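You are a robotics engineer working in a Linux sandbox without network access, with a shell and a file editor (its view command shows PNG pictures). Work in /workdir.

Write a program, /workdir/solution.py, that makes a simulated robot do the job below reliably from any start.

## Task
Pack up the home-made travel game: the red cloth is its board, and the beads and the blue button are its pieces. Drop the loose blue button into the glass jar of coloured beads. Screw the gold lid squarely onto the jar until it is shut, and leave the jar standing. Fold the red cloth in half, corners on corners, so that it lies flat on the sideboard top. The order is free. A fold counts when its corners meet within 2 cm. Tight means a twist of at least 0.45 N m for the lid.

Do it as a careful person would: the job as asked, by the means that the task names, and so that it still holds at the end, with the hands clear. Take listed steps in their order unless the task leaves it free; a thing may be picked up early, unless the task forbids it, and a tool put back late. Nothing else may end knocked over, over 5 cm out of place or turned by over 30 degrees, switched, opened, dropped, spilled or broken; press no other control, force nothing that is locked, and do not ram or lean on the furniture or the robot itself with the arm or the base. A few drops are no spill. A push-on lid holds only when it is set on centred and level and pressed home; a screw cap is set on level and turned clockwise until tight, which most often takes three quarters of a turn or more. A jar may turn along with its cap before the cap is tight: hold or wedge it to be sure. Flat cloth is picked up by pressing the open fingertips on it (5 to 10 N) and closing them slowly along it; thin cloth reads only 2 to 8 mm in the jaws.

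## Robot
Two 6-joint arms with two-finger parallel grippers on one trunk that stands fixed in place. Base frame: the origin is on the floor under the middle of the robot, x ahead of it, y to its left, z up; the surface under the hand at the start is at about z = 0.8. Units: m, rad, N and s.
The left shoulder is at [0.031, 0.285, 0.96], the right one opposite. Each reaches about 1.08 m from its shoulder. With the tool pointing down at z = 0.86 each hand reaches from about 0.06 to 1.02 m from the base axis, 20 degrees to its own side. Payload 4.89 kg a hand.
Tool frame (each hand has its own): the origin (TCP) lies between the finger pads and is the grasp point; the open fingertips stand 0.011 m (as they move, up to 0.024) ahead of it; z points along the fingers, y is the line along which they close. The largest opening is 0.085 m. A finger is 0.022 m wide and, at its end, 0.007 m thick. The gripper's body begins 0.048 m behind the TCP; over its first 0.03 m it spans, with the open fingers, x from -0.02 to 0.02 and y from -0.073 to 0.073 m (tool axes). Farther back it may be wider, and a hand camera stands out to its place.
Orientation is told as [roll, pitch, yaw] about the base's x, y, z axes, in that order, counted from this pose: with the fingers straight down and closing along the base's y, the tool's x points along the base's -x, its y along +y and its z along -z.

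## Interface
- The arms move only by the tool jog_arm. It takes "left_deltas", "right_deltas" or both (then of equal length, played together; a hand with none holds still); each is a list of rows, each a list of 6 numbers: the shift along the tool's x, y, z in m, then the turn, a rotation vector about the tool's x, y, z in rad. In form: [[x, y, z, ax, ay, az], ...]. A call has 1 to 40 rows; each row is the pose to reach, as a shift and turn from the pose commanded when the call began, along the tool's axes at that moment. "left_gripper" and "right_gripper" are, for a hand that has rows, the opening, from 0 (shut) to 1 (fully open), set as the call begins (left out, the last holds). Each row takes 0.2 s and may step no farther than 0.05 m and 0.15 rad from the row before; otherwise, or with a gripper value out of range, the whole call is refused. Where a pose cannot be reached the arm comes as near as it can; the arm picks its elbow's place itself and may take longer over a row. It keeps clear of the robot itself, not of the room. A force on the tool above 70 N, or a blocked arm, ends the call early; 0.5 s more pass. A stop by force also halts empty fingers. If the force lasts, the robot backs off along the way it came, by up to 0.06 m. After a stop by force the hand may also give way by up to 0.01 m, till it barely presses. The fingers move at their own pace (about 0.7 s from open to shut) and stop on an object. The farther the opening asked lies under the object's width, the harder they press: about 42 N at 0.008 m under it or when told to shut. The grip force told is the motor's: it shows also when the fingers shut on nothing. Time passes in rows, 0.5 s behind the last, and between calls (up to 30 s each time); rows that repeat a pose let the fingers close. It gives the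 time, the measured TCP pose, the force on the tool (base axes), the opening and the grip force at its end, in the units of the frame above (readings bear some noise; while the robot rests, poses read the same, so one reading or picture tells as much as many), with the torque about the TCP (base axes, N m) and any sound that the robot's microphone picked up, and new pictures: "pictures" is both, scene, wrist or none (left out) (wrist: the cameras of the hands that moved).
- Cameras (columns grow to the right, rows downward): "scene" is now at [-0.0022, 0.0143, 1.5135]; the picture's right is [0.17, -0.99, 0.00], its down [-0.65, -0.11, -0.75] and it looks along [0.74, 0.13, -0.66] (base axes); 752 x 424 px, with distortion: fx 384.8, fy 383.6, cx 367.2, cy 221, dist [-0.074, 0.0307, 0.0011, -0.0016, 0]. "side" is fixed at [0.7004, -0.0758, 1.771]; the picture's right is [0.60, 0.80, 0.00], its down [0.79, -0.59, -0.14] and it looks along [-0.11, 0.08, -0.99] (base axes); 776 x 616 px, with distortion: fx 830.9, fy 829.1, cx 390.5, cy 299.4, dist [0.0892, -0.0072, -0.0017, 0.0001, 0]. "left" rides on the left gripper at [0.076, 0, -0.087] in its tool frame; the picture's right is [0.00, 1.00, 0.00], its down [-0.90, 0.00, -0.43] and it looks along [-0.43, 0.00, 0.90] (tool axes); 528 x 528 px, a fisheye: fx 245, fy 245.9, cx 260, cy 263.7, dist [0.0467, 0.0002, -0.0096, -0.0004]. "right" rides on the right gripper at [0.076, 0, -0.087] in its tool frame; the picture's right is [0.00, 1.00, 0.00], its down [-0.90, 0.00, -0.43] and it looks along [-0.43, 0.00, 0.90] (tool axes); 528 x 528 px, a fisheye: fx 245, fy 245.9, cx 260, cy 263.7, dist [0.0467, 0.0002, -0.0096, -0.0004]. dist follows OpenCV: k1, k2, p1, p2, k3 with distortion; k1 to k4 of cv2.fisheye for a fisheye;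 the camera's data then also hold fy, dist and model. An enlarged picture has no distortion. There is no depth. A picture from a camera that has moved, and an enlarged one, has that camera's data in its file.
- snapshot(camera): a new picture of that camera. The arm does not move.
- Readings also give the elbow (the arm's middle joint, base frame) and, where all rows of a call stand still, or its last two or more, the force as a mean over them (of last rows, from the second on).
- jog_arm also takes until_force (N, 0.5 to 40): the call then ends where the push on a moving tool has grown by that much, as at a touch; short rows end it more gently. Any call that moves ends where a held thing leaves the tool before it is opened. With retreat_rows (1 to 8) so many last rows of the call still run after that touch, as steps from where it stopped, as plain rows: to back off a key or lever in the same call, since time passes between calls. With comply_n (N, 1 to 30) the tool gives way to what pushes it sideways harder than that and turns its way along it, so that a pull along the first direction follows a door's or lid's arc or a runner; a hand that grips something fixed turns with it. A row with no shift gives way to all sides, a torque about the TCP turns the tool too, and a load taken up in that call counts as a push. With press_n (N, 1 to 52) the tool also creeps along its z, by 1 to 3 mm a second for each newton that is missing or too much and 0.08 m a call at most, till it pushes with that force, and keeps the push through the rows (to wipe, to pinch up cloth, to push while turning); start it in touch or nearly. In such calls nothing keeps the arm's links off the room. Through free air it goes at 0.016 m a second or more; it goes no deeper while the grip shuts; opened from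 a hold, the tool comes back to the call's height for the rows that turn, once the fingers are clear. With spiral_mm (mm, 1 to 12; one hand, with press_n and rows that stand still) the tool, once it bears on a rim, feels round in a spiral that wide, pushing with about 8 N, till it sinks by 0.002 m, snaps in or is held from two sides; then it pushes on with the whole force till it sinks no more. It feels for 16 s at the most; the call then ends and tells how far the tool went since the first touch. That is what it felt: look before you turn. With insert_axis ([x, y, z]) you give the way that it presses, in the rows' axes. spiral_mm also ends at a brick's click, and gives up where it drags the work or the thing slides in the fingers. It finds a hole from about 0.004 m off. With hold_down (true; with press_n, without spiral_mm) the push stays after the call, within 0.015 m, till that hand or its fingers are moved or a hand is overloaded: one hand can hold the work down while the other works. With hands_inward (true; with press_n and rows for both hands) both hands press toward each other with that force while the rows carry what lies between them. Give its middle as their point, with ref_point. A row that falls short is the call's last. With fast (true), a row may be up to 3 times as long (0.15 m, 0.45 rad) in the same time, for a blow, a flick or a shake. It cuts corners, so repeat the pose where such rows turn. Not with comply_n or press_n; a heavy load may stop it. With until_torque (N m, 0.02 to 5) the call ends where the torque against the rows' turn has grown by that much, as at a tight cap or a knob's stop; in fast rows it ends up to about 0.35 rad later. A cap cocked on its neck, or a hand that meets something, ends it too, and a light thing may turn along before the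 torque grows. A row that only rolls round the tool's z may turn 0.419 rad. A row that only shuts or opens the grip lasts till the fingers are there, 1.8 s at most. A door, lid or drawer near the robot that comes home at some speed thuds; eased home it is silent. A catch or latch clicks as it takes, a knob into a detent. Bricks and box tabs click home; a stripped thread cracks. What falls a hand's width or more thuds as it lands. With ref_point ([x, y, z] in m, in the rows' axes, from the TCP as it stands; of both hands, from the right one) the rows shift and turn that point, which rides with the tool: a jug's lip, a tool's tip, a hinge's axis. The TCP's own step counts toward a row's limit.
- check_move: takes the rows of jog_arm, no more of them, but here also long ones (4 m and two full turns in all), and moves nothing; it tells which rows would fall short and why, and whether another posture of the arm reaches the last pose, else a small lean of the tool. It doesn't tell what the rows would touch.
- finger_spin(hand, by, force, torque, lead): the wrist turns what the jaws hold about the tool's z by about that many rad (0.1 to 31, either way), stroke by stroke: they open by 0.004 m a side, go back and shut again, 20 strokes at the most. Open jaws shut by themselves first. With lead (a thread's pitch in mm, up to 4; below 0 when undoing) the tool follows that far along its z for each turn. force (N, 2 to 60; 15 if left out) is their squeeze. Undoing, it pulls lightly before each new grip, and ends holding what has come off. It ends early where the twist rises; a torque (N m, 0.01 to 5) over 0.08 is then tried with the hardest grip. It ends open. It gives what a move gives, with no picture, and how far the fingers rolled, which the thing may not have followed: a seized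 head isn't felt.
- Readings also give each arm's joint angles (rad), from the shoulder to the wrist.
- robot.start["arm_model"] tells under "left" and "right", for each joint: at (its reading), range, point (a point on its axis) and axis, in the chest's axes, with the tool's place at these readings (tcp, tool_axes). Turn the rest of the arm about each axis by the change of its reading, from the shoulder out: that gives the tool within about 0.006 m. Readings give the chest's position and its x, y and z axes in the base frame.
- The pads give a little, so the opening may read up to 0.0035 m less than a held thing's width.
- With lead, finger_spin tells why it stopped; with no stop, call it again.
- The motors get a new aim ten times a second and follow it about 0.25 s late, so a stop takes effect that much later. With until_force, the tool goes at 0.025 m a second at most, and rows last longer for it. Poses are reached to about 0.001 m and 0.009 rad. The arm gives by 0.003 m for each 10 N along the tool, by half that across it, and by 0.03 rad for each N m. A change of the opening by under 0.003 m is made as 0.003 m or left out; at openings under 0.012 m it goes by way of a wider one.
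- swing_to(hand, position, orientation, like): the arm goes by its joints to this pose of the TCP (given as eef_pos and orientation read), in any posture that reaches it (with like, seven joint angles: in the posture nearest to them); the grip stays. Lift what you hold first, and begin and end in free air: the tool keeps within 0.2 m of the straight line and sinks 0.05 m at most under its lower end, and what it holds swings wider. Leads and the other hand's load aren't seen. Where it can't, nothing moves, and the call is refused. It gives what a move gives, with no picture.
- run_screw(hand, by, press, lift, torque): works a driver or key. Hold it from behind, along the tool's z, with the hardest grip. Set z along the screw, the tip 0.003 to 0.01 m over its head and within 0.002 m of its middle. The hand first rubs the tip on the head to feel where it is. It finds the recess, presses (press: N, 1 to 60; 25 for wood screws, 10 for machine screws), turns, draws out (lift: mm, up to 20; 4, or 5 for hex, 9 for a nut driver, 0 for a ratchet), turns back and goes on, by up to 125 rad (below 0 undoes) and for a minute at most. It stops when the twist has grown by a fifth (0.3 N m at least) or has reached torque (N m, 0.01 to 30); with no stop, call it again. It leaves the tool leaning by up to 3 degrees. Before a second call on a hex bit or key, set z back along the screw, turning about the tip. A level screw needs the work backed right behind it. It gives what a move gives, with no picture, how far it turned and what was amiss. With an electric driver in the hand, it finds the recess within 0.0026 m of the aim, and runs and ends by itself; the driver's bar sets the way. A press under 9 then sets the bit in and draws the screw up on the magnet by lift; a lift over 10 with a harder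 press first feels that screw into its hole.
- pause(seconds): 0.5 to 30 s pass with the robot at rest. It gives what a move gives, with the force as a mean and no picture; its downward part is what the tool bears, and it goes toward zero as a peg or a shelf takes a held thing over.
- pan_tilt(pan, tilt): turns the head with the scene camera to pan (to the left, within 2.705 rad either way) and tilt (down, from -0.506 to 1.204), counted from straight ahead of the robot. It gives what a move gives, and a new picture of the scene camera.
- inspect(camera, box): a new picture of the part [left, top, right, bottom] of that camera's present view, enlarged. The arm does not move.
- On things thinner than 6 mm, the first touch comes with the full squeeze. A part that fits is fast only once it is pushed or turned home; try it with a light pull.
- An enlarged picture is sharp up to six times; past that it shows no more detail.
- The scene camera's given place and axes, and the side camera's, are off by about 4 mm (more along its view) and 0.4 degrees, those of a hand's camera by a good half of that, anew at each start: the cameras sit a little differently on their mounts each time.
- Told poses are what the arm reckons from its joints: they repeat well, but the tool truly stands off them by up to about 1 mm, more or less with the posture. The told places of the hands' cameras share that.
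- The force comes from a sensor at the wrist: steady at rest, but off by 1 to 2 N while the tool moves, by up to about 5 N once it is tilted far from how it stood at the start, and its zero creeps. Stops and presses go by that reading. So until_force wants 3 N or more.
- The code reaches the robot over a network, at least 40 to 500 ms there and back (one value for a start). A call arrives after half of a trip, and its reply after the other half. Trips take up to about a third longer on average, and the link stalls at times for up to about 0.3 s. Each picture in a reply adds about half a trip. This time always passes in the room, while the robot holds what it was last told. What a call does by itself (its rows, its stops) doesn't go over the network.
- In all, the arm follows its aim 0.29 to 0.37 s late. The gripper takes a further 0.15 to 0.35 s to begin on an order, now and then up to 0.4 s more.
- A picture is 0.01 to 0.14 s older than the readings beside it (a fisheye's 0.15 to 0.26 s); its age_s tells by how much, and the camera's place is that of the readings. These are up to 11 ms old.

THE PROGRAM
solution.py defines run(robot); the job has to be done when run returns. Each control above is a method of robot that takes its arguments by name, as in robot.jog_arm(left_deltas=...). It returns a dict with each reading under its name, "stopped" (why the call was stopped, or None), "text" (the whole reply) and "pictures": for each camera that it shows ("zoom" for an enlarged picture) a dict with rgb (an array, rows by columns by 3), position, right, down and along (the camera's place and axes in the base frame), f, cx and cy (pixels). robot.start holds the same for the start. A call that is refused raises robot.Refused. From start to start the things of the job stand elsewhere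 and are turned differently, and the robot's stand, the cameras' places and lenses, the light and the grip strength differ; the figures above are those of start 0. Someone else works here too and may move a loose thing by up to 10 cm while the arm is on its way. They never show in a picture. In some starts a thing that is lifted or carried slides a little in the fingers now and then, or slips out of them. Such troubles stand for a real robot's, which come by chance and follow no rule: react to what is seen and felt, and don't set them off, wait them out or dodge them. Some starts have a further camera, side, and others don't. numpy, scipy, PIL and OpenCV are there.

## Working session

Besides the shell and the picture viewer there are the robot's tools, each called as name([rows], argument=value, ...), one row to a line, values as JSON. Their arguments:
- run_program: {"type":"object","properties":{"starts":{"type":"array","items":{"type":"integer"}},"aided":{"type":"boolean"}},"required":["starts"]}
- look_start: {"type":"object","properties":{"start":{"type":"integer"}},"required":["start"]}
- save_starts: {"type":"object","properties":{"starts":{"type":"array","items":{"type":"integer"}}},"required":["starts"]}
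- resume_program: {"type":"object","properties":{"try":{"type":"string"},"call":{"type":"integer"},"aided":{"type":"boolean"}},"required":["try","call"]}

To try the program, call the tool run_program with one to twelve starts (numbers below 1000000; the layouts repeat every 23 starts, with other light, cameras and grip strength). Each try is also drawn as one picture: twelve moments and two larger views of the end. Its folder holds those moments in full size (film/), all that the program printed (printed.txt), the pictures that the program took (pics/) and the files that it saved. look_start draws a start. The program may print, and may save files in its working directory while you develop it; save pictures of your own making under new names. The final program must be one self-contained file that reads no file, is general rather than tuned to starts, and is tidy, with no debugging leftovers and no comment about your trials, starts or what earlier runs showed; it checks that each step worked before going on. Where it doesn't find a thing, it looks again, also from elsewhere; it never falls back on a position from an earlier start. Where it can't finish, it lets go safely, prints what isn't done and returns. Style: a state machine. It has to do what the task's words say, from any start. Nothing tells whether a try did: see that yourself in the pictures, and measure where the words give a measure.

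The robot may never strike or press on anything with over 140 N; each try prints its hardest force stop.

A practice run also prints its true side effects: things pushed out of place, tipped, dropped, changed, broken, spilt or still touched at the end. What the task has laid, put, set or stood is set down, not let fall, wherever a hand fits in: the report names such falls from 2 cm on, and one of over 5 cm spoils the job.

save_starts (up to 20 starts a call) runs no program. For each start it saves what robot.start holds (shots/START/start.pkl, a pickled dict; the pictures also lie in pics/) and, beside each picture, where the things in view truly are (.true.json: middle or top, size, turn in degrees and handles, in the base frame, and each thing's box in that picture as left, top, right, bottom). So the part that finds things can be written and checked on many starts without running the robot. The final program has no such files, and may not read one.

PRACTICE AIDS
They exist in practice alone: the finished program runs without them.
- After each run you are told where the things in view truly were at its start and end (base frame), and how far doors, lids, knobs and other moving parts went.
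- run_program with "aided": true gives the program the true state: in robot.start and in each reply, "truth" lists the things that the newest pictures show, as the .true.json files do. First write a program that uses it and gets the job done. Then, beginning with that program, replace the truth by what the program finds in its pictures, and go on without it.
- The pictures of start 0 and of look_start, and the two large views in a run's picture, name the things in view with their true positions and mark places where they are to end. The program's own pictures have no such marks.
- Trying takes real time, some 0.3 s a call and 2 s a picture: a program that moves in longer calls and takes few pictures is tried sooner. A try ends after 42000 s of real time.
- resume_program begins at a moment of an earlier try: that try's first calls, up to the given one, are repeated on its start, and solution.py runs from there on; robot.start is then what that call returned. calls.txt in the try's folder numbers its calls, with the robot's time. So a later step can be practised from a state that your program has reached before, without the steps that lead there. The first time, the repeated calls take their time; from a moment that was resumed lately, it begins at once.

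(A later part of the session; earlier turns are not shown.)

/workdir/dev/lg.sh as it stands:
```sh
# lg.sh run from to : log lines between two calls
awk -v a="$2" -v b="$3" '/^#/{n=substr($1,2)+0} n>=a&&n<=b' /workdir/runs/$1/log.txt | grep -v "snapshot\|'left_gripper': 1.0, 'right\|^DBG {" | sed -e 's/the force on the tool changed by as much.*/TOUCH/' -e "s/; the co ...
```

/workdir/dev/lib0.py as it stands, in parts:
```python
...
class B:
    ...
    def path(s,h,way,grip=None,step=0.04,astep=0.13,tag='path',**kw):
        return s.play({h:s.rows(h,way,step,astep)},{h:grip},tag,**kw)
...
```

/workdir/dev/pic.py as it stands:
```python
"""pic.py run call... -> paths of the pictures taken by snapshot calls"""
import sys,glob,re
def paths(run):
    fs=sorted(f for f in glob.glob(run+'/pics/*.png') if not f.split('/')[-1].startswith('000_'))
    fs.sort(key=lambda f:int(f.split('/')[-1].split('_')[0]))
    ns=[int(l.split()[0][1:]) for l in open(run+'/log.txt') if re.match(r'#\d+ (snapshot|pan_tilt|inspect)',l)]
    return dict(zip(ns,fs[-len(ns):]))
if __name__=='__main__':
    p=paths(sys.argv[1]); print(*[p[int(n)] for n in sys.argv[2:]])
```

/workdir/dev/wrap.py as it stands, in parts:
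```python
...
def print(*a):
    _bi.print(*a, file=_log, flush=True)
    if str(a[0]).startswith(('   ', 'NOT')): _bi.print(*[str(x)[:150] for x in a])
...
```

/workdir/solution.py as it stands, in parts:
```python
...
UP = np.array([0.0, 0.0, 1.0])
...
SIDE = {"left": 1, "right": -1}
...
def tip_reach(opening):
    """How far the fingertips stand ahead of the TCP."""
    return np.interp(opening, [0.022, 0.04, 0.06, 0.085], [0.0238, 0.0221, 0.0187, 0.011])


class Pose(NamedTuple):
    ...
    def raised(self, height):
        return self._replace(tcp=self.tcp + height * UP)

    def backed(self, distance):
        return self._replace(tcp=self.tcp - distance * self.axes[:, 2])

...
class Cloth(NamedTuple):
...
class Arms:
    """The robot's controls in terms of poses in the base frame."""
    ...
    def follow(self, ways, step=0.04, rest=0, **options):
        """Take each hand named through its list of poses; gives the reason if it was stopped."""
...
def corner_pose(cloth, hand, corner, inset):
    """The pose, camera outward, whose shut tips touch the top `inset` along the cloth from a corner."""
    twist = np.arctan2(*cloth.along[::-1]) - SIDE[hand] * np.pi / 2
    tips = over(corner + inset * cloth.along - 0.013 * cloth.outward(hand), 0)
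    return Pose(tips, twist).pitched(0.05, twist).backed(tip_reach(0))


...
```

```bash
cd /workdir; sh dev/lg.sh 015_start13 35 56 | cut -c1-150; sh dev/lg.sh 015_start13 128 160 c | cut -c1-250
```

```text
  TRUE (button,[0.767,-0.477,0.802],0) (bead jar,[0.642,0.173,0.854],0)  (lid,[0.87,0.13,0.807],0)
80 s: choose
80 s: pick_button
#47 85.4 l n15  p[0.33,0.2799,1.1] o[0.005,-0.005,-0.002] F[0.1,-0.2,-0.2] T-0.01 w0.0852 g0.0 
#48 90.6 r n18 g: 0.424 p[0.7666,-0.4775,0.9254] o[-0.005,-0.002,-0.276] F[-0.4,-0.3,0.8] T0.01 w0.036 g0.1 
  TRUE (button,[0.767,-0.477,0.802],0) (bead jar,[0.642,0.173,0.854],0) 
#50 94.2 r n8 until_force: 8 p[0.766,-0.4767,0.8649] o[0.004,0.003,-0.285] F[0.2,0.1,0.6] T0.0 w0.036 g0.1 
  TRUE (button,[0.767,-0.477,0.802],0) (bead jar,[0.642,0.173,0.854],0) 
#52 96.9 r n5 until_force: 8 p[0.7662,-0.4769,0.829] o[-0.006,0.0,-0.284] F[-0.2,-0.7,0.2] T0.01 w0.036 g0.0 
#53 98.5 r n5 until_force: 4 p[0.7662,-0.4771,0.8232] o[-0.006,0.0,-0.284] F[-0.3,0.3,1.6] T0.02 w0.036 g0.1 STOP stopped in row 5 (right hand): TOUCH
#54 99.5 r n1  p[0.766,-0.4773,0.8239] o[-0.006,0.0,-0.284] F[-0.3,-0.2,0.9] T0.0 w0.036 g0.0 
#55 100.9 r n1 g: 0.0 p[0.766,-0.4773,0.8241] o[-0.005,0.0,-0.276] F[-0.3,0.5,1.2] T0.0 w0.022 g27.4 
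101 s: drop_button
#56 111.1 r n40  p[0.6081,0.1027,0.9328] o[0.018,-0.22,0.501] F[-0.2,-0.2,-0.5] T-0.01 w0.022 g27.8 
  TRUE   (red patch,[[0.546,-0.096,0.8],[0.566,-0.096,0.803],[0.579,0.072,0.805],[0.56,0.074,0.8]],0.814) 
DBG folded Cloth(near=left: array([0.5618,0.0728]),right: array([ 0.5468,-0.0952]),far=left: array([0.6688,0.0638]),right: array([ 0.6528,-0.1042])) [np.float64(0.10737783756436903),np.float64(0.1063813893498295)]
260 s: choose
260 s: return_jar
#129 264.6 l n17  p[0.3302,0.2807,1.0979] o[-0.004,-0.006,0.002] F[0.4,-0.3,0.0] T-0.03 w0.0188 g0.1 
#130 269.8 r n22 g: 1.0 p[0.6218,0.1865,1.0125] o[-0.002,-0.202,-0.595] F[-0.4,-0.6,0.6] T0.02 w0.0848 g0.1 
  TRUE   (red patch,[[0.546,-0.096,0.8],[0.566,-0.096,0.803],[0.579,0.072,0.805],[0.56,0.074,0.8]],0.814) 
#132 273.4 r n8 until_force: 8 p[0.6313,0.1795,0.9537] o[0.003,-0.197,-0.597] F[-0.6,-0.3,0.6] T0.01 w0.0848 g0.2 
  TRUE   (red patch,[[0.546,-0.096,0.8],[0.566,-0.096,0.803],[0.579,0.072,0.805],[0.56,0.074,0.8]],0.814) 
#134 276.2 r n6 until_force: 8 p[0.6377,0.1749,0.9136] o[0.003,-0.197,-0.597] F[-0.7,-0.2,1.3] T0.02 w0.0848 g0.1 
#135 278.5 r n1 g: 0.0 p[0.6378,0.175,0.9138] o[0.002,-0.199,-0.595] F[-0.7,0.2,0.4] T0.01 w0.0612 g27.7 
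#136 284.1 r n24  p[0.892,-0.0788,0.9388] o[0.002,-0.199,-0.595] F[-0.9,-0.2,-2.7] T0.0 w0.0612 g27.4 
#137 287.5 r n19 until_force: 4 p[0.8921,-0.0789,0.9139] o[0.002,-0.199,-0.595] F[-0.4,0.7,-1.2] T-0.01 w0.0612 g27.3 STOP stopped in row 14 (right hand): TOUCH
#138 289.1 r n1 g: 1.0 p[0.8921,-0.0789,0.9139] o[0.002,-0.199,-0.595] F[-0.3,0.5,0.1] T0.01 w0.0852 g0.1 
#139 290.9 r n5  p[0.8819,-0.0726,0.9722] o[0.002,-0.199,-0.595] F[0.1,-0.4,0.3] T-0.02 w0.0852 g0.1 
  TRUE   (red patch,[[0.546,-0.096,0.8],[0.566,-0.096,0.803],[0.579,0.072,0.805],[0.56,0.074,0.8]],0.814) 
291 s: choose
291 s: finish
#141 292.1 r n1 g: 1.0 p[0.8819,-0.0727,0.9721] o[0.002,-0.199,-0.595] F[0.2,-0.3,0.7] T-0.02 w0.0852 g0.0 
#142 293.3 r n2  p[0.8776,-0.0692,1.0006] o[0.002,-0.199,-0.595] F[-0.2,-0.4,-0.4] T-0.01 w0.0852 g0.0 
#143 297.7 r n18  p[0.3304,-0.2811,1.0995] o[-0.002,0.001,0.004] F[-1.1,-0.1,0.4] T-0.01 w0.0852 g0.1 
done: the button is in the jar
done: the lid is screwed shut
done: the cloth is folded
done: the jar stands in its own place
```

```bash
cd /workdir; sh dev/lg.sh 015_start13 110 128 c | cut -c1-200; python3 - <<E
import cv2,numpy as np,sys
sys.path.insert(0,'dev')
from pic import paths
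p=paths('runs/015_start13'); ks=[k for k in p if 110<k<134]; print(ks)
ims=[cv2.imread(p[k])[40:440,60:460] for k in ks[-8:]]
while len(ims)<8: ims.append(ims[0]*0)
cv2.imwrite('/tmp/m.png',np.vstack([np.hstack(ims[:4]),np.hstack(ims[4:])]))
E
```

```text
#110 226.1 r n1 g: 1.0 p[0.6424,0.1665,0.8359] o[-0.002,1.323,-1.234] F[-1.6,-2.4,-3.0] T-0.28 w0.0852 g0.0 
#111 229.1 r n11  p[0.6685,0.0931,0.9998] o[0.006,1.324,-1.22] F[-0.9,-2.5,-3.4] T-0.2 w0.0852 g0.0 
229 s: choose
229 s: pinch_cloth
#112 237.9 l n34 g: 0.224,g: 0.224 p[0.7176,0.0472,0.9369] o[0.004,-0.051,-1.646] F[-0.3,-0.4,-0.2] T-0.01 w0.0192 g0.1 
#112 237.9 r n34 g: 0.224,g: 0.224 p[0.7077,-0.0938,0.9356] o[0.003,-0.054,1.497] F[-1.0,-0.5,0.7] T0.02 w0.0188 g0.0 
  TRUE   (red patch,[[0.539,-0.096,0.8],[0.789,-0.114,0.8],[0.801,0.056,0.8],[0.551,0.073,0.8]],0.801) 
DBG cloth Cloth(near=left: array([0.5525,0.072 ]),right: array([ 0.5405,-0.095 ]),far=left: array([0.7995,0.055 ]),right: array([ 0.7865,-0.113 ]))
#115 239.7 l n3 g: 0.224,g: 0.224 p[0.7867,0.0438,0.8426] o[0.0,-0.049,-1.646] F[0.2,-0.5,-0.4] T-0.01 w0.0192 g0.1 
#115 239.7 r n3 g: 0.224,g: 0.224 p[0.7756,-0.1006,0.8435] o[0.001,-0.047,1.498] F[-0.5,-0.3,0.2] T0.01 w0.0188 g0.0 
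#116 240.8 l n1  p[0.7867,0.044,0.8307] o[0.002,-0.049,-1.637] F[0.0,-0.5,-0.3] T-0.01 w0.0192 g0.1 
#116 240.8 r n1  p[0.7755,-0.1006,0.8301] o[0.0,-0.047,1.498] F[0.0,-0.3,0.3] T0.01 w0.0188 g0.0 
#117 242.6 l n5 press_n: 8 p[0.7866,0.0439,0.8251] o[0.002,-0.047,-1.635] F[-1.9,0.2,9.1] T0.0 w0.0192 g0.6 
#117 242.6 r n5 press_n: 8 p[0.7757,-0.1,0.8253] o[-0.005,-0.049,1.503] F[-0.5,-0.5,7.9] T0.0 w0.0188 g0.5 
#118 248.3 l n1 press_n: 8,g: 0.0,g: 0.0 p[0.7869,0.0435,0.825] o[0.0,-0.047,-1.635] F[0.3,-0.3,8.4] T-0.03 w0.0016 g9.8 
#118 248.3 r n1 press_n: 8,g: 0.0,g: 0.0 p[0.7757,-0.0998,0.8252] o[-0.003,-0.047,1.503] F[0.2,-0.5,7.8] T0.01 w0.0016 g6.7 
248 s: fold_cloth
#119 250.0 l n4  p[0.768,0.0458,0.8767] o[0.0,-0.047,-1.644] F[0.7,-0.5,-0.3] T-0.02 w0.0016 g9.6 
#119 250.0 r n4  p[0.7566,-0.0995,0.8779] o[-0.004,-0.056,1.503] F[-0.7,-0.5,-0.3] T-0.01 w0.0016 g6.6 
#120 252.8 l n10  p[0.5996,0.0571,0.8965] o[0.002,-0.056,-1.644] F[0.3,-0.9,-0.3] T-0.02 w0.0016 g9.7 
#120 252.8 r n10  p[0.5898,-0.0862,0.8967] o[0.004,-0.045,1.494] F[-0.4,-0.4,0.9] T0.01 w0.0016 g7.0 
  TRUE   (red patch,[[0.552,-0.096,0.8],[0.595,-0.098,0.87],[0.604,0.069,0.871],[0.564,0.073,0.8]],0.88) 
DBG near left: array([0.5658,0.0728]),right: array([ 0.5518,-0.0952])
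#123 254.8 l n4  p[0.5705,0.0604,0.8282] o[0.0,-0.047,-1.644] F[0.3,-0.8,0.5] T0.0 w0.0016 g10.1 
#123 254.8 r n4  p[0.5581,-0.084,0.8277] o[-0.002,-0.054,1.502] F[-0.6,0.0,0.6] T0.0 w0.0016 g6.8 
#124 256.6 l n3 g: 0.224,g: 0.224 p[0.5704,0.0604,0.8282] o[0.0,-0.047,-1.644] F[0.1,-0.9,0.9] T-0.01 w0.0188 g0.0 
#124 256.6 r n3 g: 0.224,g: 0.224 p[0.558,-0.084,0.8277] o[-0.002,-0.054,1.502] F[-0.9,-0.6,0.6] T0.0 w0.0188 g0.2 
#125 258.4 l n5  p[0.5711,0.0613,0.8678] o[-0.007,-0.049,-1.635] F[0.1,-0.2,-0.4] T-0.03 w0.0188 g0.0 
#125 258.4 r n5  p[0.5584,-0.0837,0.8679] o[-0.002,-0.054,1.502] F[-0.7,-0.2,-0.3] T-0.01 w0.0188 g0.1 
258 s: check_fold
#126 260.0 l n4  p[0.6161,0.0558,0.9476] o[0.0,-0.047,-1.644] F[-0.5,-0.4,-0.4] T-0.02 w0.0188 g0.0 
#126 260.0 r n4  p[0.6067,-0.0879,0.9469] o[0.005,-0.044,1.503] F[-1.6,0.1,-0.4] T-0.02 w0.0188 g0.1 
  TRUE   (red patch,[[0.546,-0.096,0.8],[0.566,-0.096,0.803],[0.579,0.072,0.805],[0.56,0.074,0.8]],0.814) 
DBG folded Cloth(near=left: array([0.5618,0.0728]),right: array([ 0.5468,-0.0952]),far=left: array([0.6688,0.0638]),right: array([ 0.6528,-0.1042])) [np.float64(0.10737783756436903),np.float64(0.10638
260 s: choose
260 s: return_jar
[113, 114, 121, 122, 127, 128, 131, 133]
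```

View /tmp/m.png

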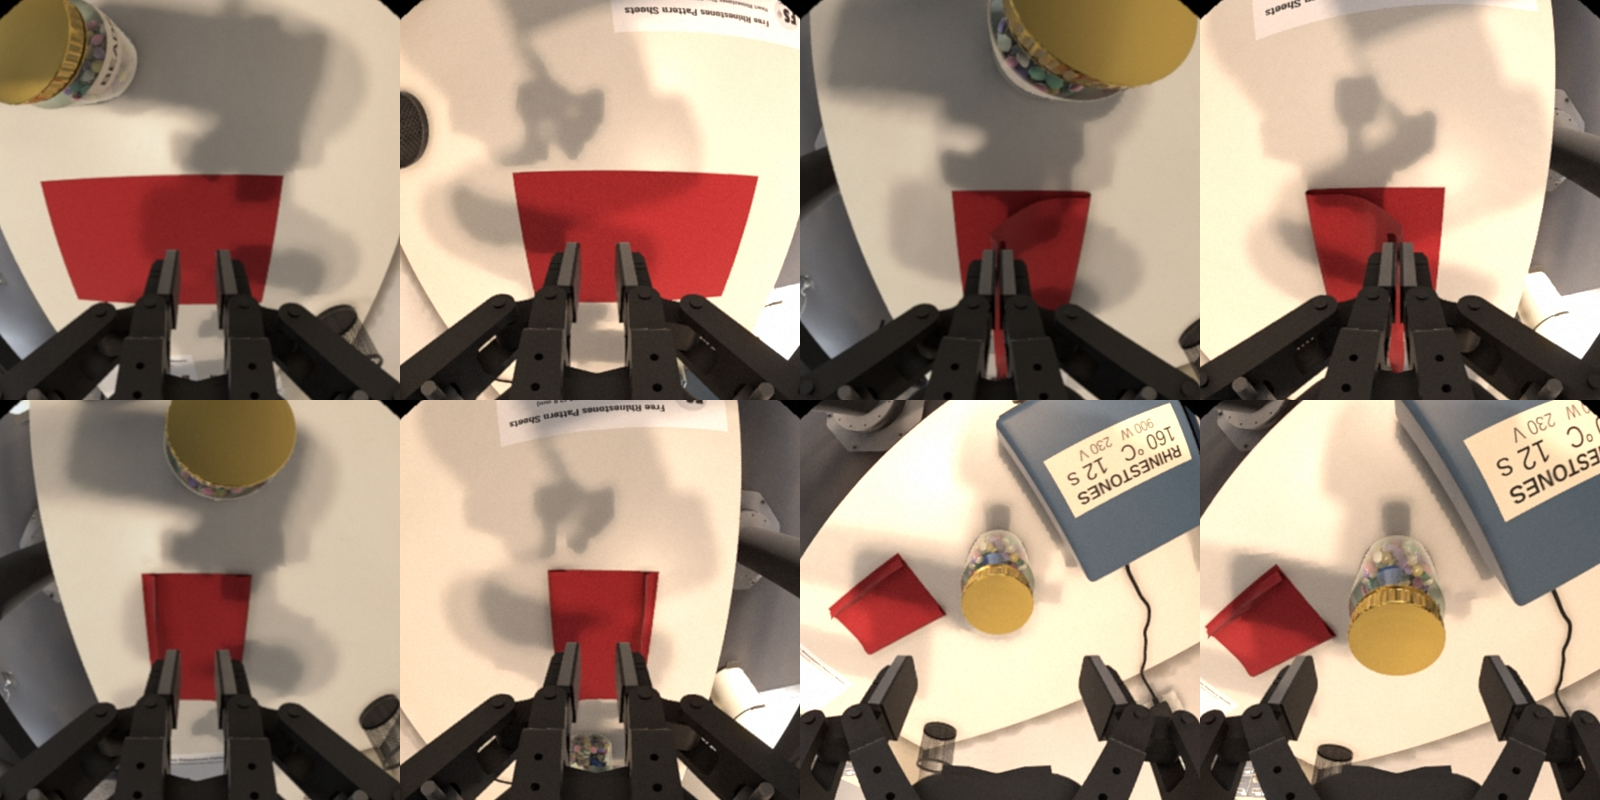

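```bash
cd /workdir/dev; cat e8.py; grep -n "def " lib0.py; ls ../runs | head -40 | tr '\n' ' '; cd ..; python3 - <<E
import cv2,numpy as np,sys
sys.path.insert(0,'dev')
from pic import paths
p=paths('runs/015_start13')
a=cv2.imread(p[122])[200:330,170:340];b=cv2.imread(p[128])[190:320,180:350];c=cv2.imread(p[131])[180:310,70:240]
cv2.imwrite('/tmp/m.png',cv2.resize(np.hstack([a,b,c]),None,fx=3,fy=3,interpolation=cv2.INTER_CUBIC))
E
```

```text
def run(robot):
    b=B(robot); c=np.array(b.T['red patch']['centre']); R=att(0,0.25); pics=[]
    for dx,dy in ((0,0.16),(0,0.06),(0.12,0.06),(0.12,0.16)):
        o=b.play({h:b.rows(h,[(c+[dx,dy-g,0.28],R)],0.045,0.13) for h,g in (('left',0),('right',0.34))})
        o=b.note(robot.jog_arm(left_deltas=[[0]*6],right_deltas=[[0]*6],pictures='wrist'))
        pics.append(o)
    pickle.dump({'o':pics,'T':b.T},open('survey.pkl','wb'))
5:def print(*a): builtins.print(*a,file=open('log.txt','a'))
7:def rotv(v): return Rot.from_rotvec(np.asarray(v,float)).as_matrix()
8:def logr(R): return Rot.from_matrix(R).as_rotvec()
9:def att(yaw=0,pitch=0,spin=0):
12:    def __init__(s,robot):
14:    def note(s,o):
22:    def pose(s,h):
24:    def show(s,tag,h):
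29:    def rows(s,h,way,step,astep):
38:    def play(s,plans,grip={},tag='',**kw):
53:    def go(s,h,p,R=None,grip=None,step=0.04,astep=0.13,hold=0,tag='go',**kw):
56:    def path(s,h,way,grip=None,step=0.04,astep=0.13,tag='path',**kw):
58:    def jog(s,h,rows,grip=None,tag='jog',**kw):
62:    def grip(s,h,w,n=1,**kw): return s.jog(h,[[0]*6]*n,grip=w,tag='grip',**kw)
63:    def save(s,name,pic):
66:    def snap(s,cam,name):
68:    def zoom(s,cam,pic,P,rad,name):
73:def proj(c,P):
003_start0 004_start1 005_start1 006_start1 006_start13 006_start21 006_start24 006_start28 006_start5 007_start1 008_start1 009_start1 010_start1 011_start1 011_start13 011_start21 011_start24 011_start5 012_start11 012_start15 012_start16 012_start17 012_start18 012_start2 012_start3 012_start4 012_start5 012_start7 012_start8 012_start9 013_start0 013_start17 013_start5 014_start0 014_start10 014_start18 014_start3 014_start5 014_start9 015_start12 
```

View /tmp/m.png

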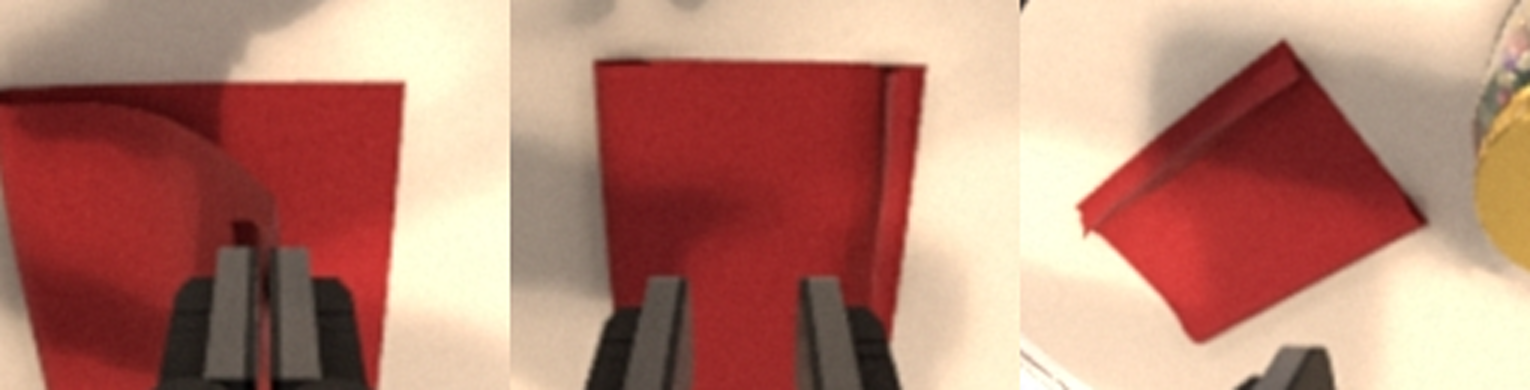

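```bash
cd /workdir; for r in 006_start13 007_start1 008_start1 009_start1 010_start1; do echo == $r; grep -i "corners" runs/$r/log.txt | tail -1 | cut -c1-300; done; sed -n '/^def run/,$p' runs/006_start13/solution.py; cat dev/e7.py; tail -22 runs/006_start13/log.txt | cut -c1-260
```

```text
== 006_start13
== 007_start1
== 008_start1
== 009_start1
== 010_start1
def run(robot):
    b=B(robot); T=b.T; sc=robot.start['pictures']['scene']; V=VAR[start_id(robot)]; print(V)
    Z=np.array([0,0,1.])
    C=np.array(T['red patch']['own_corners']); ctr=C.mean(0)
    near=(C[0]+C[3])/2; far=(C[1]+C[2])/2; L=np.linalg.norm(far-near); u=(far-near)/L; yaw=np.arctan2(u[1],u[0]); v=np.cross(Z,u)
    k=[0]; log=[]
    def look(tag):
        k[0]+=1
        b.zoom('scene',sc,ctr+Z*0.03,0.14,f'a{k[0]}_{tag}')
        t=T['red patch']; log.append((tag,t['own_corners'],t['top_z'],t['lies_open']))
    w,a=V['w'],V['a']; ins=0.013; u=u*V['dirn']
    cr,cl=(C[0],C[3]) if V['dirn']>0 else (C[1],C[2])
    tip={'right':cr+u*(a+w/2)+v*ins,'left':cl+u*(a+w/2)-v*ins}
    R={'right':att(yaw+np.pi/2,0.1),'left':att(yaw-np.pi/2,0.05)}
    H=('left','right'); ax=np.cross(Z,u)
    def pose(h,d,lean):
        Q=rotv(ax*lean)@R[h]; return tip[h]+d-Q[:,2]*0.024,Q
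    def both(ps,step=0.04,**kw):
        return b.play({h:b.rows(h,[pose(h,*x) for x in ps],step,0.13) for h in H},**kw)
    both([(Z*0.3,0)])
    both([(Z*0.008,0)],grip={h:w for h in H})
    o=b.note(robot.jog_arm(left_deltas=[[0]*6]*5,right_deltas=[[0]*6]*5,press_n=7)); [b.show('press',h) for h in H]
    o=b.note(robot.jog_arm(left_deltas=[[0]*6]*1,right_deltas=[[0]*6]*1,press_n=7,left_gripper=0,right_gripper=0)); [b.show('pinch',h) for h in H]
    look('pinch'); rp=b.snap('right','c1_pinch'); b.zoom('right',rp,b.pose('right')[0]+b.pose('right')[1][:,2]*0.03,0.04,'d1')
    box=[260-75,260-75,260+75,260+75]
    def close(n): b.save(n,b.note(robot.inspect(camera='right',box=box))['pictures']['zoom'])
    r=(L-2*(a+w))/2; z0=0.006
    arc=lambda t:(u*r*(1-np.cos(t))+Z*(z0+0.88*r*np.sin(t)),V['lean']*min(1,t/2.0))
    both([arc(t) for t in np.linspace(0.15,np.pi,16)])
    look('down'); close('d2')
    end,ln=arc(np.pi); end=end+Z*V['op']/2*np.sin(ln)
    both([(end,ln)]*4,grip={h:V['op'] for h in H}); close('d3')
    both([(end+u*0.05,ln)],step=0.008); close('d4')
    both([(end+u*0.02+Z*0.12,0)])
    b.snap('right','c4_end'); close('d5')
    both([(end+u*0.02+Z*0.33,0)])
    look('end')
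    print('\n'*3+' '*1500)
    for l in log: print(*l)
VAR={1:dict(dirn=-1,lean=0,w=0.018,a=0.002,z0=0.004),
     24:dict(dirn=-1,lean=0.5,w=0.026,a=-0.012,z0=0.005),
     13:dict(dirn=-1,lean=0.8,w=0.024,a=-0.014,z0=0.006),
     21:dict(dirn=-1,lean=0.0,w=0.03,a=-0.012,z0=0.004),
     5:dict(dirn=-1,lean=0.8,w=0.02,a=-0.013,z0=0.006)}
def run(robot):
    b=B(robot); T=b.T; sc=robot.start['pictures']['scene']; V=VAR[start_id(robot)]; print(V)
    Z=np.array([0,0,1.])
    C=np.array(T['red patch']['own_corners']); ctr=C.mean(0)
    near=(C[0]+C[3])/2; far=(C[1]+C[2])/2; L=np.linalg.norm(far-near); u=(far-near)/L; yaw=np.arctan2(u[1],u[0]); v=np.cross(Z,u)
    k=[0]; log=[]
    def look(tag):
        k[0]+=1
        b.zoom('scene',sc,ctr+Z*0.03,0.14,f'a{k[0]}_{tag}')
        t=T['red patch']; log.append((tag,t['own_corners'],t['top_z'],t['lies_open']))
    w,a=V['w'],V['a']; ins=0.013; u=u*V['dirn']
    cr,cl=(C[0],C[3]) if V['dirn']>0 else (C[1],C[2])
    tip={'right':cr+u*(a+w/2)+v*ins,'left':cl+u*(a+w/2)-v*ins}
    R={'right':att(yaw+np.pi/2,0.1),'left':att(yaw-np.pi/2,0.05)}
    H=('left','right'); ax=np.cross(Z,u)
    def pose(h,d,lean):
        Q=rotv(ax*lean)@R[h]; return tip[h]+d-Q[:,2]*0.024,Q
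    def both(ps,step=0.04,**kw):
        return b.play({h:b.rows(h,[pose(h,*x) for x in ps],step,0.13) for h in H},**kw)
    both([(Z*0.3,0)])
    both([(Z*0.008,0)],grip={h:w for h in H})
    o=b.note(robot.jog_arm(left_deltas=[[0]*6]*5,right_deltas=[[0]*6]*5,press_n=9)); [b.show('press',h) for h in H]
    o=b.note(robot.jog_arm(left_deltas=[[0]*6]*1,right_deltas=[[0]*6]*1,press_n=9,left_gripper=0,right_gripper=0)); [b.show('pinch',h) for h in H]
    look('pinch'); rp=b.snap('right','c1_pinch'); b.zoom('right',rp,b.pose('right')[0]+b.pose('right')[1][:,2]*0.025,0.025,'d1')
    box=[210,225,310,325]
    def close(n): b.save(n,b.note(robot.inspect(camera='right',box=box))['pictures']['zoom'])
    r=(L-(a+w)-0.005)/2; z0=V['z0']
    arc=lambda t:(u*r*(1-np.cos(t))+Z*(z0+0.88*r*np.sin(t)),V['lean']*min(1,t/2.0))
    both([arc(t) for t in np.linspace(0.15,np.pi,16)])
    look('down'); close('d2')
    end,ln=arc(np.pi)
    both([(end+Z*0.007*np.sin(ln),ln)]*3,grip={h:0.018 for h in H})
    both([(end+(Z*np.cos(ln)+u*np.sin(ln))*0.045,ln)],step=0.01); close('d3')
    look('end')
    for l in log: print('CL',*l)grep: runs/006_start13/log.txt: No such file or directory
tail: cannot open 'runs/006_start13/log.txt' for reading: No such file or directory
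```

```bash
cd /workdir; for r in runs/007* runs/008* runs/009* runs/010* runs/011*; do echo == $r; cat $r/log.txt $r/printed.txt 2>/dev/null| grep "^CL\|dirn" | cut -c1-200 | sort -u; done; sed -n '/^VAR/,$p' runs/011_start1/solution.py | diff - dev/e7.py | head -30; ls runs/011_start1
```

```text
== runs/007_start1
== runs/008_start1
== runs/009_start1
CL away [[0.481, -0.036, 0.8], [0.551, -0.089, 0.81], [0.666, 0.008, 0.8], [0.613, 0.071, 0.8]] 0.816 0.66
CL creased [[0.481, -0.036, 0.8], [0.552, -0.089, 0.803], [0.667, 0.01, 0.8], [0.613, 0.071, 0.8]] 0.819 0.65
CL down [[0.486, -0.037, 0.8], [0.558, -0.097, 0.808], [0.668, 0.009, 0.801], [0.616, 0.072, 0.8]] 0.817 0.65
CL open [[0.483, -0.037, 0.8], [0.556, -0.091, 0.81], [0.667, 0.009, 0.801], [0.613, 0.072, 0.8]] 0.817 0.66
CL pat [[0.481, -0.036, 0.8], [0.55, -0.091, 0.801], [0.667, 0.008, 0.8], [0.613, 0.071, 0.8]] 0.817 0.65
CL patted [[0.481, -0.036, 0.8], [0.551, -0.09, 0.803], [0.667, 0.008, 0.8], [0.613, 0.071, 0.8]] 0.816 0.66
== runs/010_start1
CL away [[0.55, -0.097, 0.8], [0.556, -0.097, 0.814], [0.558, 0.071, 0.813], [0.554, 0.073, 0.8]] 0.816 0.48
CL creased [[0.55, -0.097, 0.8], [0.558, -0.097, 0.811], [0.559, 0.071, 0.813], [0.554, 0.073, 0.8]] 0.816 0.47
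CL down [[0.551, -0.097, 0.8], [0.558, -0.097, 0.807], [0.569, 0.071, 0.807], [0.56, 0.073, 0.8]] 0.81 0.47
CL open [[0.551, -0.098, 0.8], [0.558, -0.098, 0.814], [0.566, 0.07, 0.813], [0.558, 0.072, 0.8]] 0.816 0.47
CL pat [[0.55, -0.097, 0.8], [0.556, -0.097, 0.802], [0.56, 0.071, 0.809], [0.553, 0.073, 0.8]] 0.812 0.48
CL patted [[0.55, -0.097, 0.8], [0.558, -0.097, 0.811], [0.559, 0.071, 0.813], [0.554, 0.073, 0.8]] 0.816 0.48
== runs/011_start1
CL down [[0.551, -0.099, 0.8], [0.553, -0.097, 0.801], [0.565, 0.074, 0.801], [0.563, 0.071, 0.8]] 0.812 0.46
CL end [[0.559, -0.1, 0.8], [0.565, -0.098, 0.805], [0.576, 0.071, 0.807], [0.571, 0.07, 0.8]] 0.813 0.46
CL pinch [[0.548, -0.098, 0.8], [0.779, -0.112, 0.8], [0.79, 0.056, 0.8], [0.559, 0.071, 0.8]] 0.808 0.97
{'dirn': -1, 'lean': 0, 'w': 0.018, 'a': 0.002, 'z0': 0.004}
== runs/011_start13
CL down [[0.552, -0.097, 0.8], [0.793, -0.114, 0.801], [0.805, 0.053, 0.8], [0.564, 0.072, 0.8]] 0.806 1.0
CL end [[0.543, -0.096, 0.8], [0.784, -0.119, 0.801], [0.801, 0.048, 0.8], [0.561, 0.073, 0.8]] 0.806 1.0
CL pinch [[0.552, -0.096, 0.8], [0.791, -0.114, 0.8], [0.803, 0.055, 0.8], [0.565, 0.074, 0.8]] 0.804 1.0
{'dirn': -1, 'lean': 0.8, 'w': 0.024, 'a': -0.014, 'z0': 0.006}
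== runs/011_start21
CL down [[0.561, -0.05, 0.8], [0.56, -0.049, 0.801], [0.571, 0.123, 0.801], [0.568, 0.119, 0.8]] 0.811 0.47
CL end [[0.568, -0.049, 0.8], [0.57, -0.047, 0.805], [0.582, 0.121, 0.809], [0.575, 0.12, 0.8]] 0.816 0.47
CL pinch [[0.554, -0.048, 0.8], [0.785, -0.063, 0.8], [0.799, 0.106, 0.8], [0.565, 0.122, 0.8]] 0.808 0.98
{'dirn': -1, 'lean': 0.0, 'w': 0.03, 'a': -0.012, 'z0': 0.004}
== runs/011_start24
CL down [[0.627, -0.122, 0.8], [0.65, -0.062, 0.803], [0.567, 0.072, 0.808], [0.513, 0.004, 0.8]] 0.814 0.61
CL end [[0.627, -0.122, 0.8], [0.651, -0.062, 0.802], [0.564, 0.07, 0.81], [0.513, 0.004, 0.8]] 0.816 0.62
CL pinch [[0.556, -0.105, 0.8], [0.791, -0.112, 0.8], [0.799, 0.054, 0.806], [0.563, 0.065, 0.8]] 0.808 1.0
{'dirn': -1, 'lean': 0.5, 'w': 0.026, 'a': -0.012, 'z0': 0.005}
== runs/011_start5
CL down [[0.601, -0.098, 0.8], [0.845, -0.113, 0.8], [0.852, 0.055, 0.801], [0.612, 0.071, 0.8]] 0.804 1.0
CL end [[0.592, -0.098, 0.8], [0.835, -0.111, 0.8], [0.841, 0.057, 0.801], [0.601, 0.072, 0.8]] 0.804 1.0
CL pinch [[0.601, -0.098, 0.8], [0.842, -0.113, 0.8], [0.853, 0.055, 0.8], [0.613, 0.071, 0.8]] 0.804 1.0
{'dirn': -1, 'lean': 0.8, 'w': 0.02, 'a': -0.013, 'z0': 0.006}
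a1_pinch.pkl
a1_pinch.png
a2_down.pkl
a2_down.png
a3_end.pkl
a3_end.png
c1_pinch.pkl
c1_pinch.png
calls.txt
d1.pkl
d1.png
d2.pkl
d2.png
d3.pkl
d3.png
film
film.png
log.txt
pics
printed.txt
solution.py
```

```bash
cd /workdir; cat dev/build.sh; cat > dev/f1.py <<'E'


def run(robot):
    V = VAR
    arms = Arms(robot)
    cloth = Cloth(dict(left=np.array([0.5525,0.072]), right=np.array([0.5405,-0.095])), dict(left=np.array([0.7995,0.055]), right=np.array([0.7865,-0.113])))
    near = dict(left=np.array([0.5658,0.0728]), right=np.array([0.5518,-0.0952]))
    ims = []
    def look(tag):
        o = robot.inspect(camera='right', box=[260-70, 260-60, 260+70, 260+80])
        ims.append(cv2.resize(o['pictures']['zoom']['rgb'][..., ::-1], (400, 400)))
        t = o['truth']; t = t.get('things', []) if isinstance(t, dict) else t
        for x in t:
            if x['name'] == 'red patch':
                C = np.array(x['own_corners'])
                _bi.print(tag, np.round(1000 * (C[1] - C[0])), np.round(1000 * (C[2] - C[3])), C[0][0], x['top_z'], x['lies_open'])
    ax = np.cross(np.r_[cloth.along, 0], UP)
    def pose(hand, inset, height, lean):
        p = corner_pose(cloth, hand, near[hand], inset).backed(-tip_reach(0)).raised(height)
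        return p._replace(lean=p.lean + lean * ax).backed(tip_reach(0))
    arms.follow({h: [pose(h, *x) for x in V['way']] for h in SIDE}, step=0.02, rest=1); look('down')
    arms.follow({h: [pose(h, *x) for x in V['open']] for h in SIDE}, step=V.get('step', 0.01), opening=V['op'], rest=1); look('open')
    arms.follow({h: [pose(h, *x) for x in V['exit']] for h in SIDE}, step=0.01, rest=1); look('exit')
    arms.follow({h: [pose(h, 0.04, 0.1, 0)] for h in SIDE}, rest=8); look('end')
    cv2.imwrite('m.png', np.hstack(ims))
E
cat > dev/fv.sh <<'E'
cd /workdir; { cat dev/${2:-f1}.py; echo "VAR=dict($1)"; } > /tmp/x.py; sh dev/build.sh /tmp/x.py
E
sh dev/fv.sh "way=[(0.04,0.05,0.7),(0.028,0.012,0.7)],open=[(0.028,0.016,0.7)]*3,op=0.03,exit=[(-0.01,0.05,0.7)]"; tail -3 solution.py
```

```text
cd /workdir
cat src/a_body.py src/b_eyes.py src/c_job.py > dev/sol.py
if [ "$1" = final ]; then grep -v "print('DBG" dev/sol.py > solution.py; else cat dev/sol.py dev/wrap.py $1 > solution.py; fi
    arms.follow({h: [pose(h, 0.04, 0.1, 0)] for h in SIDE}, rest=8); look('end')
    cv2.imwrite('m.png', np.hstack(ims))
VAR=dict(way=[(0.04,0.05,0.7),(0.028,0.012,0.7)],open=[(0.028,0.016,0.7)]*3,op=0.03,exit=[(-0.01,0.05,0.7)])
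```

resume_program(try="015_start13", call=122, aided=true)

```text
start 13: the program ran to its end; ended at 264 s after 8 calls; force stops 0; side effects: bead jar was pushed out of place; picture: runs/016_start13/film.png
truly, at the start (base frame, m): button middle [0.747, -0.391, 0.802], turned -134.0 degrees; bead jar middle [0.893, -0.081, 0.854], turned 81.0 degrees; red patch middle [0.67, -0.02, 0.8], its own corners [[0.539, -0.096, 0.8], [0.789, -0.114, 0.8], [0.801, 0.056, 0.8], [0.551, 0.073, 0.8]], 100% lying open; sideboard top top [0.72, 0.15, 0.8], turned -90.0 degrees; heart pattern middle [0.585, -0.38, 0.8], its own corners [[0.475, -0.235, 0.8], [0.485, -0.532, 0.8], [0.695, -0.525, 0.8], [0.685, -0.228, 0.8]], 100% lying open; press dial middle [0.511, 0.29, 0.85], turned to 0.0 degrees (shut 0.0, open 270.0); press power key middle [0.518, 0.355, 0.832], slid to -0.0 (shut 0.0, open 0.002); thread spool middle [0.87, -0.441, 0.892], turned -90.0 degrees; small buttons drawer middle [0.901, -0.359, 0.885], slid to 0.0 (shut 0.0, open 0.09); press platen middle [0.687, 0.57, 1.048], turned to 55.0 degrees (shut 0.0, open 55.0)
truly, at the end (base frame, m): button middle [0.629, 0.173, 0.834], turned -116.0 degrees; bead jar middle [0.64, 0.173, 0.854], turned 81.0 degrees; red patch middle [0.613, -0.016, 0.803], its own corners [[0.55, -0.096, 0.8], [0.595, -0.098, 0.804], [0.607, 0.07, 0.805], [0.564, 0.073, 0.8]], 46% lying open; sideboard top top [0.72, 0.15, 0.8], turned -90.0 degrees; lid middle [0.64, 0.173, 0.904], turned 136.0 degrees; press dial middle [0.511, 0.29, 0.85], turned to 0.0 degrees (shut 0.0, open 270.0); top sideboard drawer middle [0.646, 0.15, 0.627], slid to 0.0 (shut 0.0, open 0.408); heart pattern middle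 [0.585, -0.38, 0.8], its own corners [[0.475, -0.235, 0.8], [0.485, -0.532, 0.8], [0.695, -0.525, 0.8], [0.685, -0.228, 0.8]], 100% lying open; press power key middle [0.518, 0.355, 0.832], slid to -0.0 (shut 0.0, open 0.002); pen pot middle [0.91, -0.18, 0.849], turned -90.0 degrees; heat press cord middle [0.858, 0.303, 0.813]; small buttons drawer middle [0.901, -0.359, 0.885], slid to 0.0 (shut 0.0, open 0.09); small stones drawer middle [0.901, -0.359, 0.822], slid to 0.0 (shut 0.0, open 0.09); heat press middle [0.673, 0.485, 0.867], turned -90.0 degrees; heat press plug middle [0.988, 0.28, 0.9], turned -90.0 degrees
truly, parts that move: press dial turns from 0 (shut) to 270 (open) degrees: 0 at the start, 0 to 0 on the way, 0 at the end; press power key slides from 0 (shut) to 2 (open) mm: -0 at the start, -0 to -0 on the way, -0 at the end; small buttons drawer slides from 0 (shut) to 90 (open) mm: 0 at the start, 0 to 0 on the way, 0 at the end; press platen turns from 0 (shut) to 55 (open) degrees: 55 at the start, 55 to 55 on the way, 55 at the end; small stones drawer slides from 0 (shut) to 90 (open) mm: 0 at the start, 0 to 0 on the way, 0 at the end; small thread drawer slides from 0 (shut) to 90 (open) mm: 0 at the start, 0 to 0 on the way, 0 at the end; small spares drawer slides from 0 (shut) to 90 (open) mm: 0 at the start, 0 to 0 on the way, 0 at the end; top sideboard drawer slides from 0 (shut) to 408 (open) mm: 0 at the start, 0 to 0 on the way, 0 at the end
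down [36. -1. 12.] [33. -3. 12.] 0.55 0.817 0.46
open [45. -2.  4.] [43. -3.  5.] 0.55 0.816 0.46
exit [45. -2.  4.] [43. -3.  5.] 0.55 0.816 0.46
end [45. -2.  4.] [43. -3.  5.] 0.55 0.816 0.46
```

View /workdir/runs/016_start13/m.png

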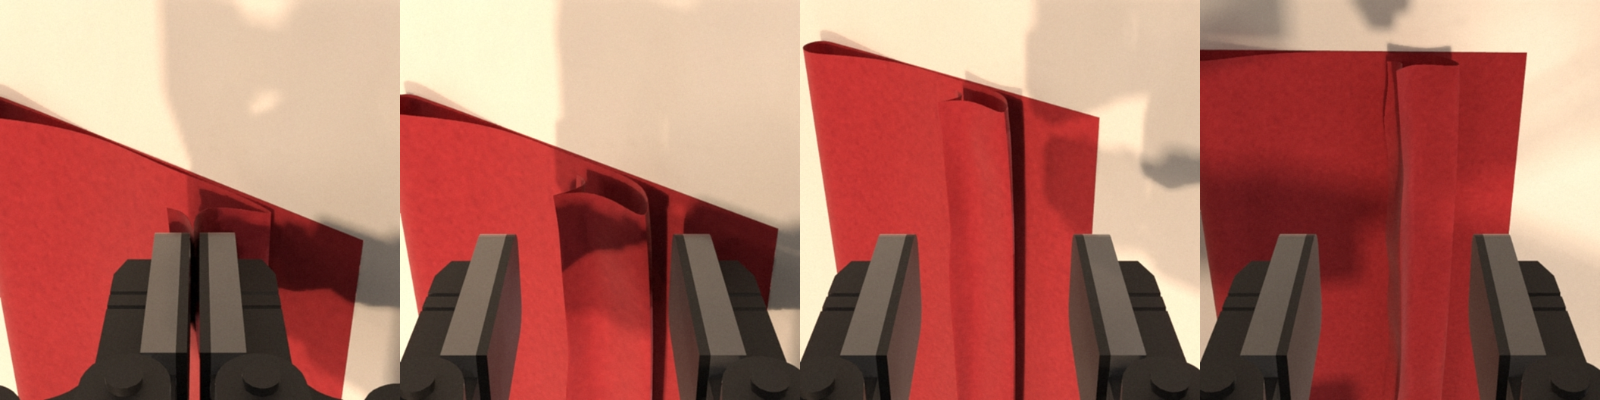

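```bash
cd /workdir; sh dev/fv.sh "way=[(0.205,0.025,0),(0.15,0.065,0),(0.1,0.065,0),(0.05,0.03,0),(0.014,0.008,0)],open=[(0.014,0.008,0)]*3,op=0.019,exit=[(0.0,0.04,0)]"
```

```text
(no output)
```

resume_program(try="015_start13", call=118, aided=true)

```text
start 13: the program ran to its end; ended at 260 s after 8 calls; force stops 0; side effects: bead jar was pushed out of place; picture: runs/017_start13/film.png
truly, at the start (base frame, m): button middle [0.747, -0.391, 0.802], turned -134.0 degrees; bead jar middle [0.893, -0.081, 0.854], turned 81.0 degrees; red patch middle [0.67, -0.02, 0.8], its own corners [[0.539, -0.096, 0.8], [0.789, -0.114, 0.8], [0.801, 0.056, 0.8], [0.551, 0.073, 0.8]], 100% lying open; sideboard top top [0.72, 0.15, 0.8], turned -90.0 degrees; heart pattern middle [0.585, -0.38, 0.8], its own corners [[0.475, -0.235, 0.8], [0.485, -0.532, 0.8], [0.695, -0.525, 0.8], [0.685, -0.228, 0.8]], 100% lying open; press dial middle [0.511, 0.29, 0.85], turned to 0.0 degrees (shut 0.0, open 270.0); press power key middle [0.518, 0.355, 0.832], slid to -0.0 (shut 0.0, open 0.002); thread spool middle [0.87, -0.441, 0.892], turned -90.0 degrees; small buttons drawer middle [0.901, -0.359, 0.885], slid to 0.0 (shut 0.0, open 0.09); press platen middle [0.687, 0.57, 1.048], turned to 55.0 degrees (shut 0.0, open 55.0)
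truly, at the end (base frame, m): button middle [0.629, 0.173, 0.834], turned -116.0 degrees; bead jar middle [0.64, 0.173, 0.854], turned 81.0 degrees; red patch middle [0.593, -0.014, 0.803], its own corners [[0.511, -0.092, 0.8], [0.573, -0.097, 0.81], [0.584, 0.071, 0.811], [0.527, 0.078, 0.8]], 55% lying open; sideboard top top [0.72, 0.15, 0.8], turned -90.0 degrees; lid middle [0.64, 0.173, 0.904], turned 136.0 degrees; press dial middle [0.511, 0.29, 0.85], turned to 0.0 degrees (shut 0.0, open 270.0); top sideboard drawer middle [0.646, 0.15, 0.627], slid to 0.0 (shut 0.0, open 0.408); heart pattern middle [0.585, -0.38, 0.8], its own corners [[0.475, -0.235, 0.8], [0.485, -0.532, 0.8], [0.695, -0.525, 0.8], [0.685, -0.228, 0.8]], 100% lying open; press power key middle [0.518, 0.355, 0.832], slid to -0.0 (shut 0.0, open 0.002); pen pot middle [0.91, -0.18, 0.849], turned -90.0 degrees; heat press cord middle [0.858, 0.303, 0.813]; small buttons drawer middle [0.901, -0.359, 0.885], slid to 0.0 (shut 0.0, open 0.09); small stones drawer middle [0.901, -0.359, 0.822], slid to 0.0 (shut 0.0, open 0.09); heat press middle [0.673, 0.485, 0.867], turned -90.0 degrees; heat press plug middle [0.988, 0.28, 0.9], turned -90.0 degrees
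truly, parts that move: press dial turns from 0 (shut) to 270 (open) degrees: 0 at the start, 0 to 0 on the way, 0 at the end; press power key slides from 0 (shut) to 2 (open) mm: -0 at the start, -0 to -0 on the way, -0 at the end; small buttons drawer slides from 0 (shut) to 90 (open) mm: 0 at the start, 0 to 0 on the way, 0 at the end; press platen turns from 0 (shut) to 55 (open) degrees: 55 at the start, 55 to 55 on the way, 55 at the end; small stones drawer slides from 0 (shut) to 90 (open) mm: 0 at the start, 0 to 0 on the way, 0 at the end; small thread drawer slides from 0 (shut) to 90 (open) mm: 0 at the start, 0 to 0 on the way, 0 at the end; small spares drawer slides from 0 (shut) to 90 (open) mm: 0 at the start, 0 to 0 on the way, 0 at the end; top sideboard drawer slides from 0 (shut) to 408 (open) mm: 0 at the start, 0 to 0 on the way, 0 at the end
down [59. -4.  1.] [55. -6.  2.] 0.512 0.813 0.55
open [62. -5. 10.] [57. -7. 11.] 0.511 0.814 0.55
exit [62. -5. 10.] [57. -7. 11.] 0.511 0.814 0.55
end [62. -5. 10.] [57. -7. 11.] 0.511 0.814 0.55
```

View /workdir/runs/017_start13/m.png

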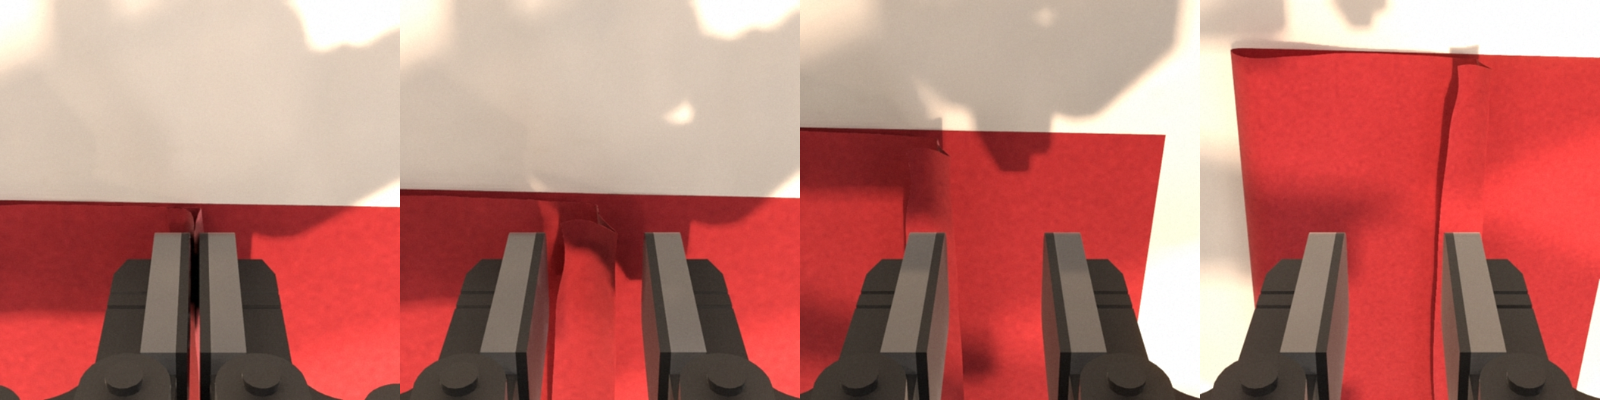

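```bash
cd /workdir; sh dev/fv.sh "way=[(0.205,0.04,0),(0.165,0.085,0),(0.12,0.098,0),(0.08,0.075,0),(0.045,0.04,0),(0.014,0.008,0)],open=[(0.014,0.006,0)]*3,op=0.019,exit=[(-0.02,0.006,0),(-0.02,0.04,0)]"
```

```text
(no output)
```

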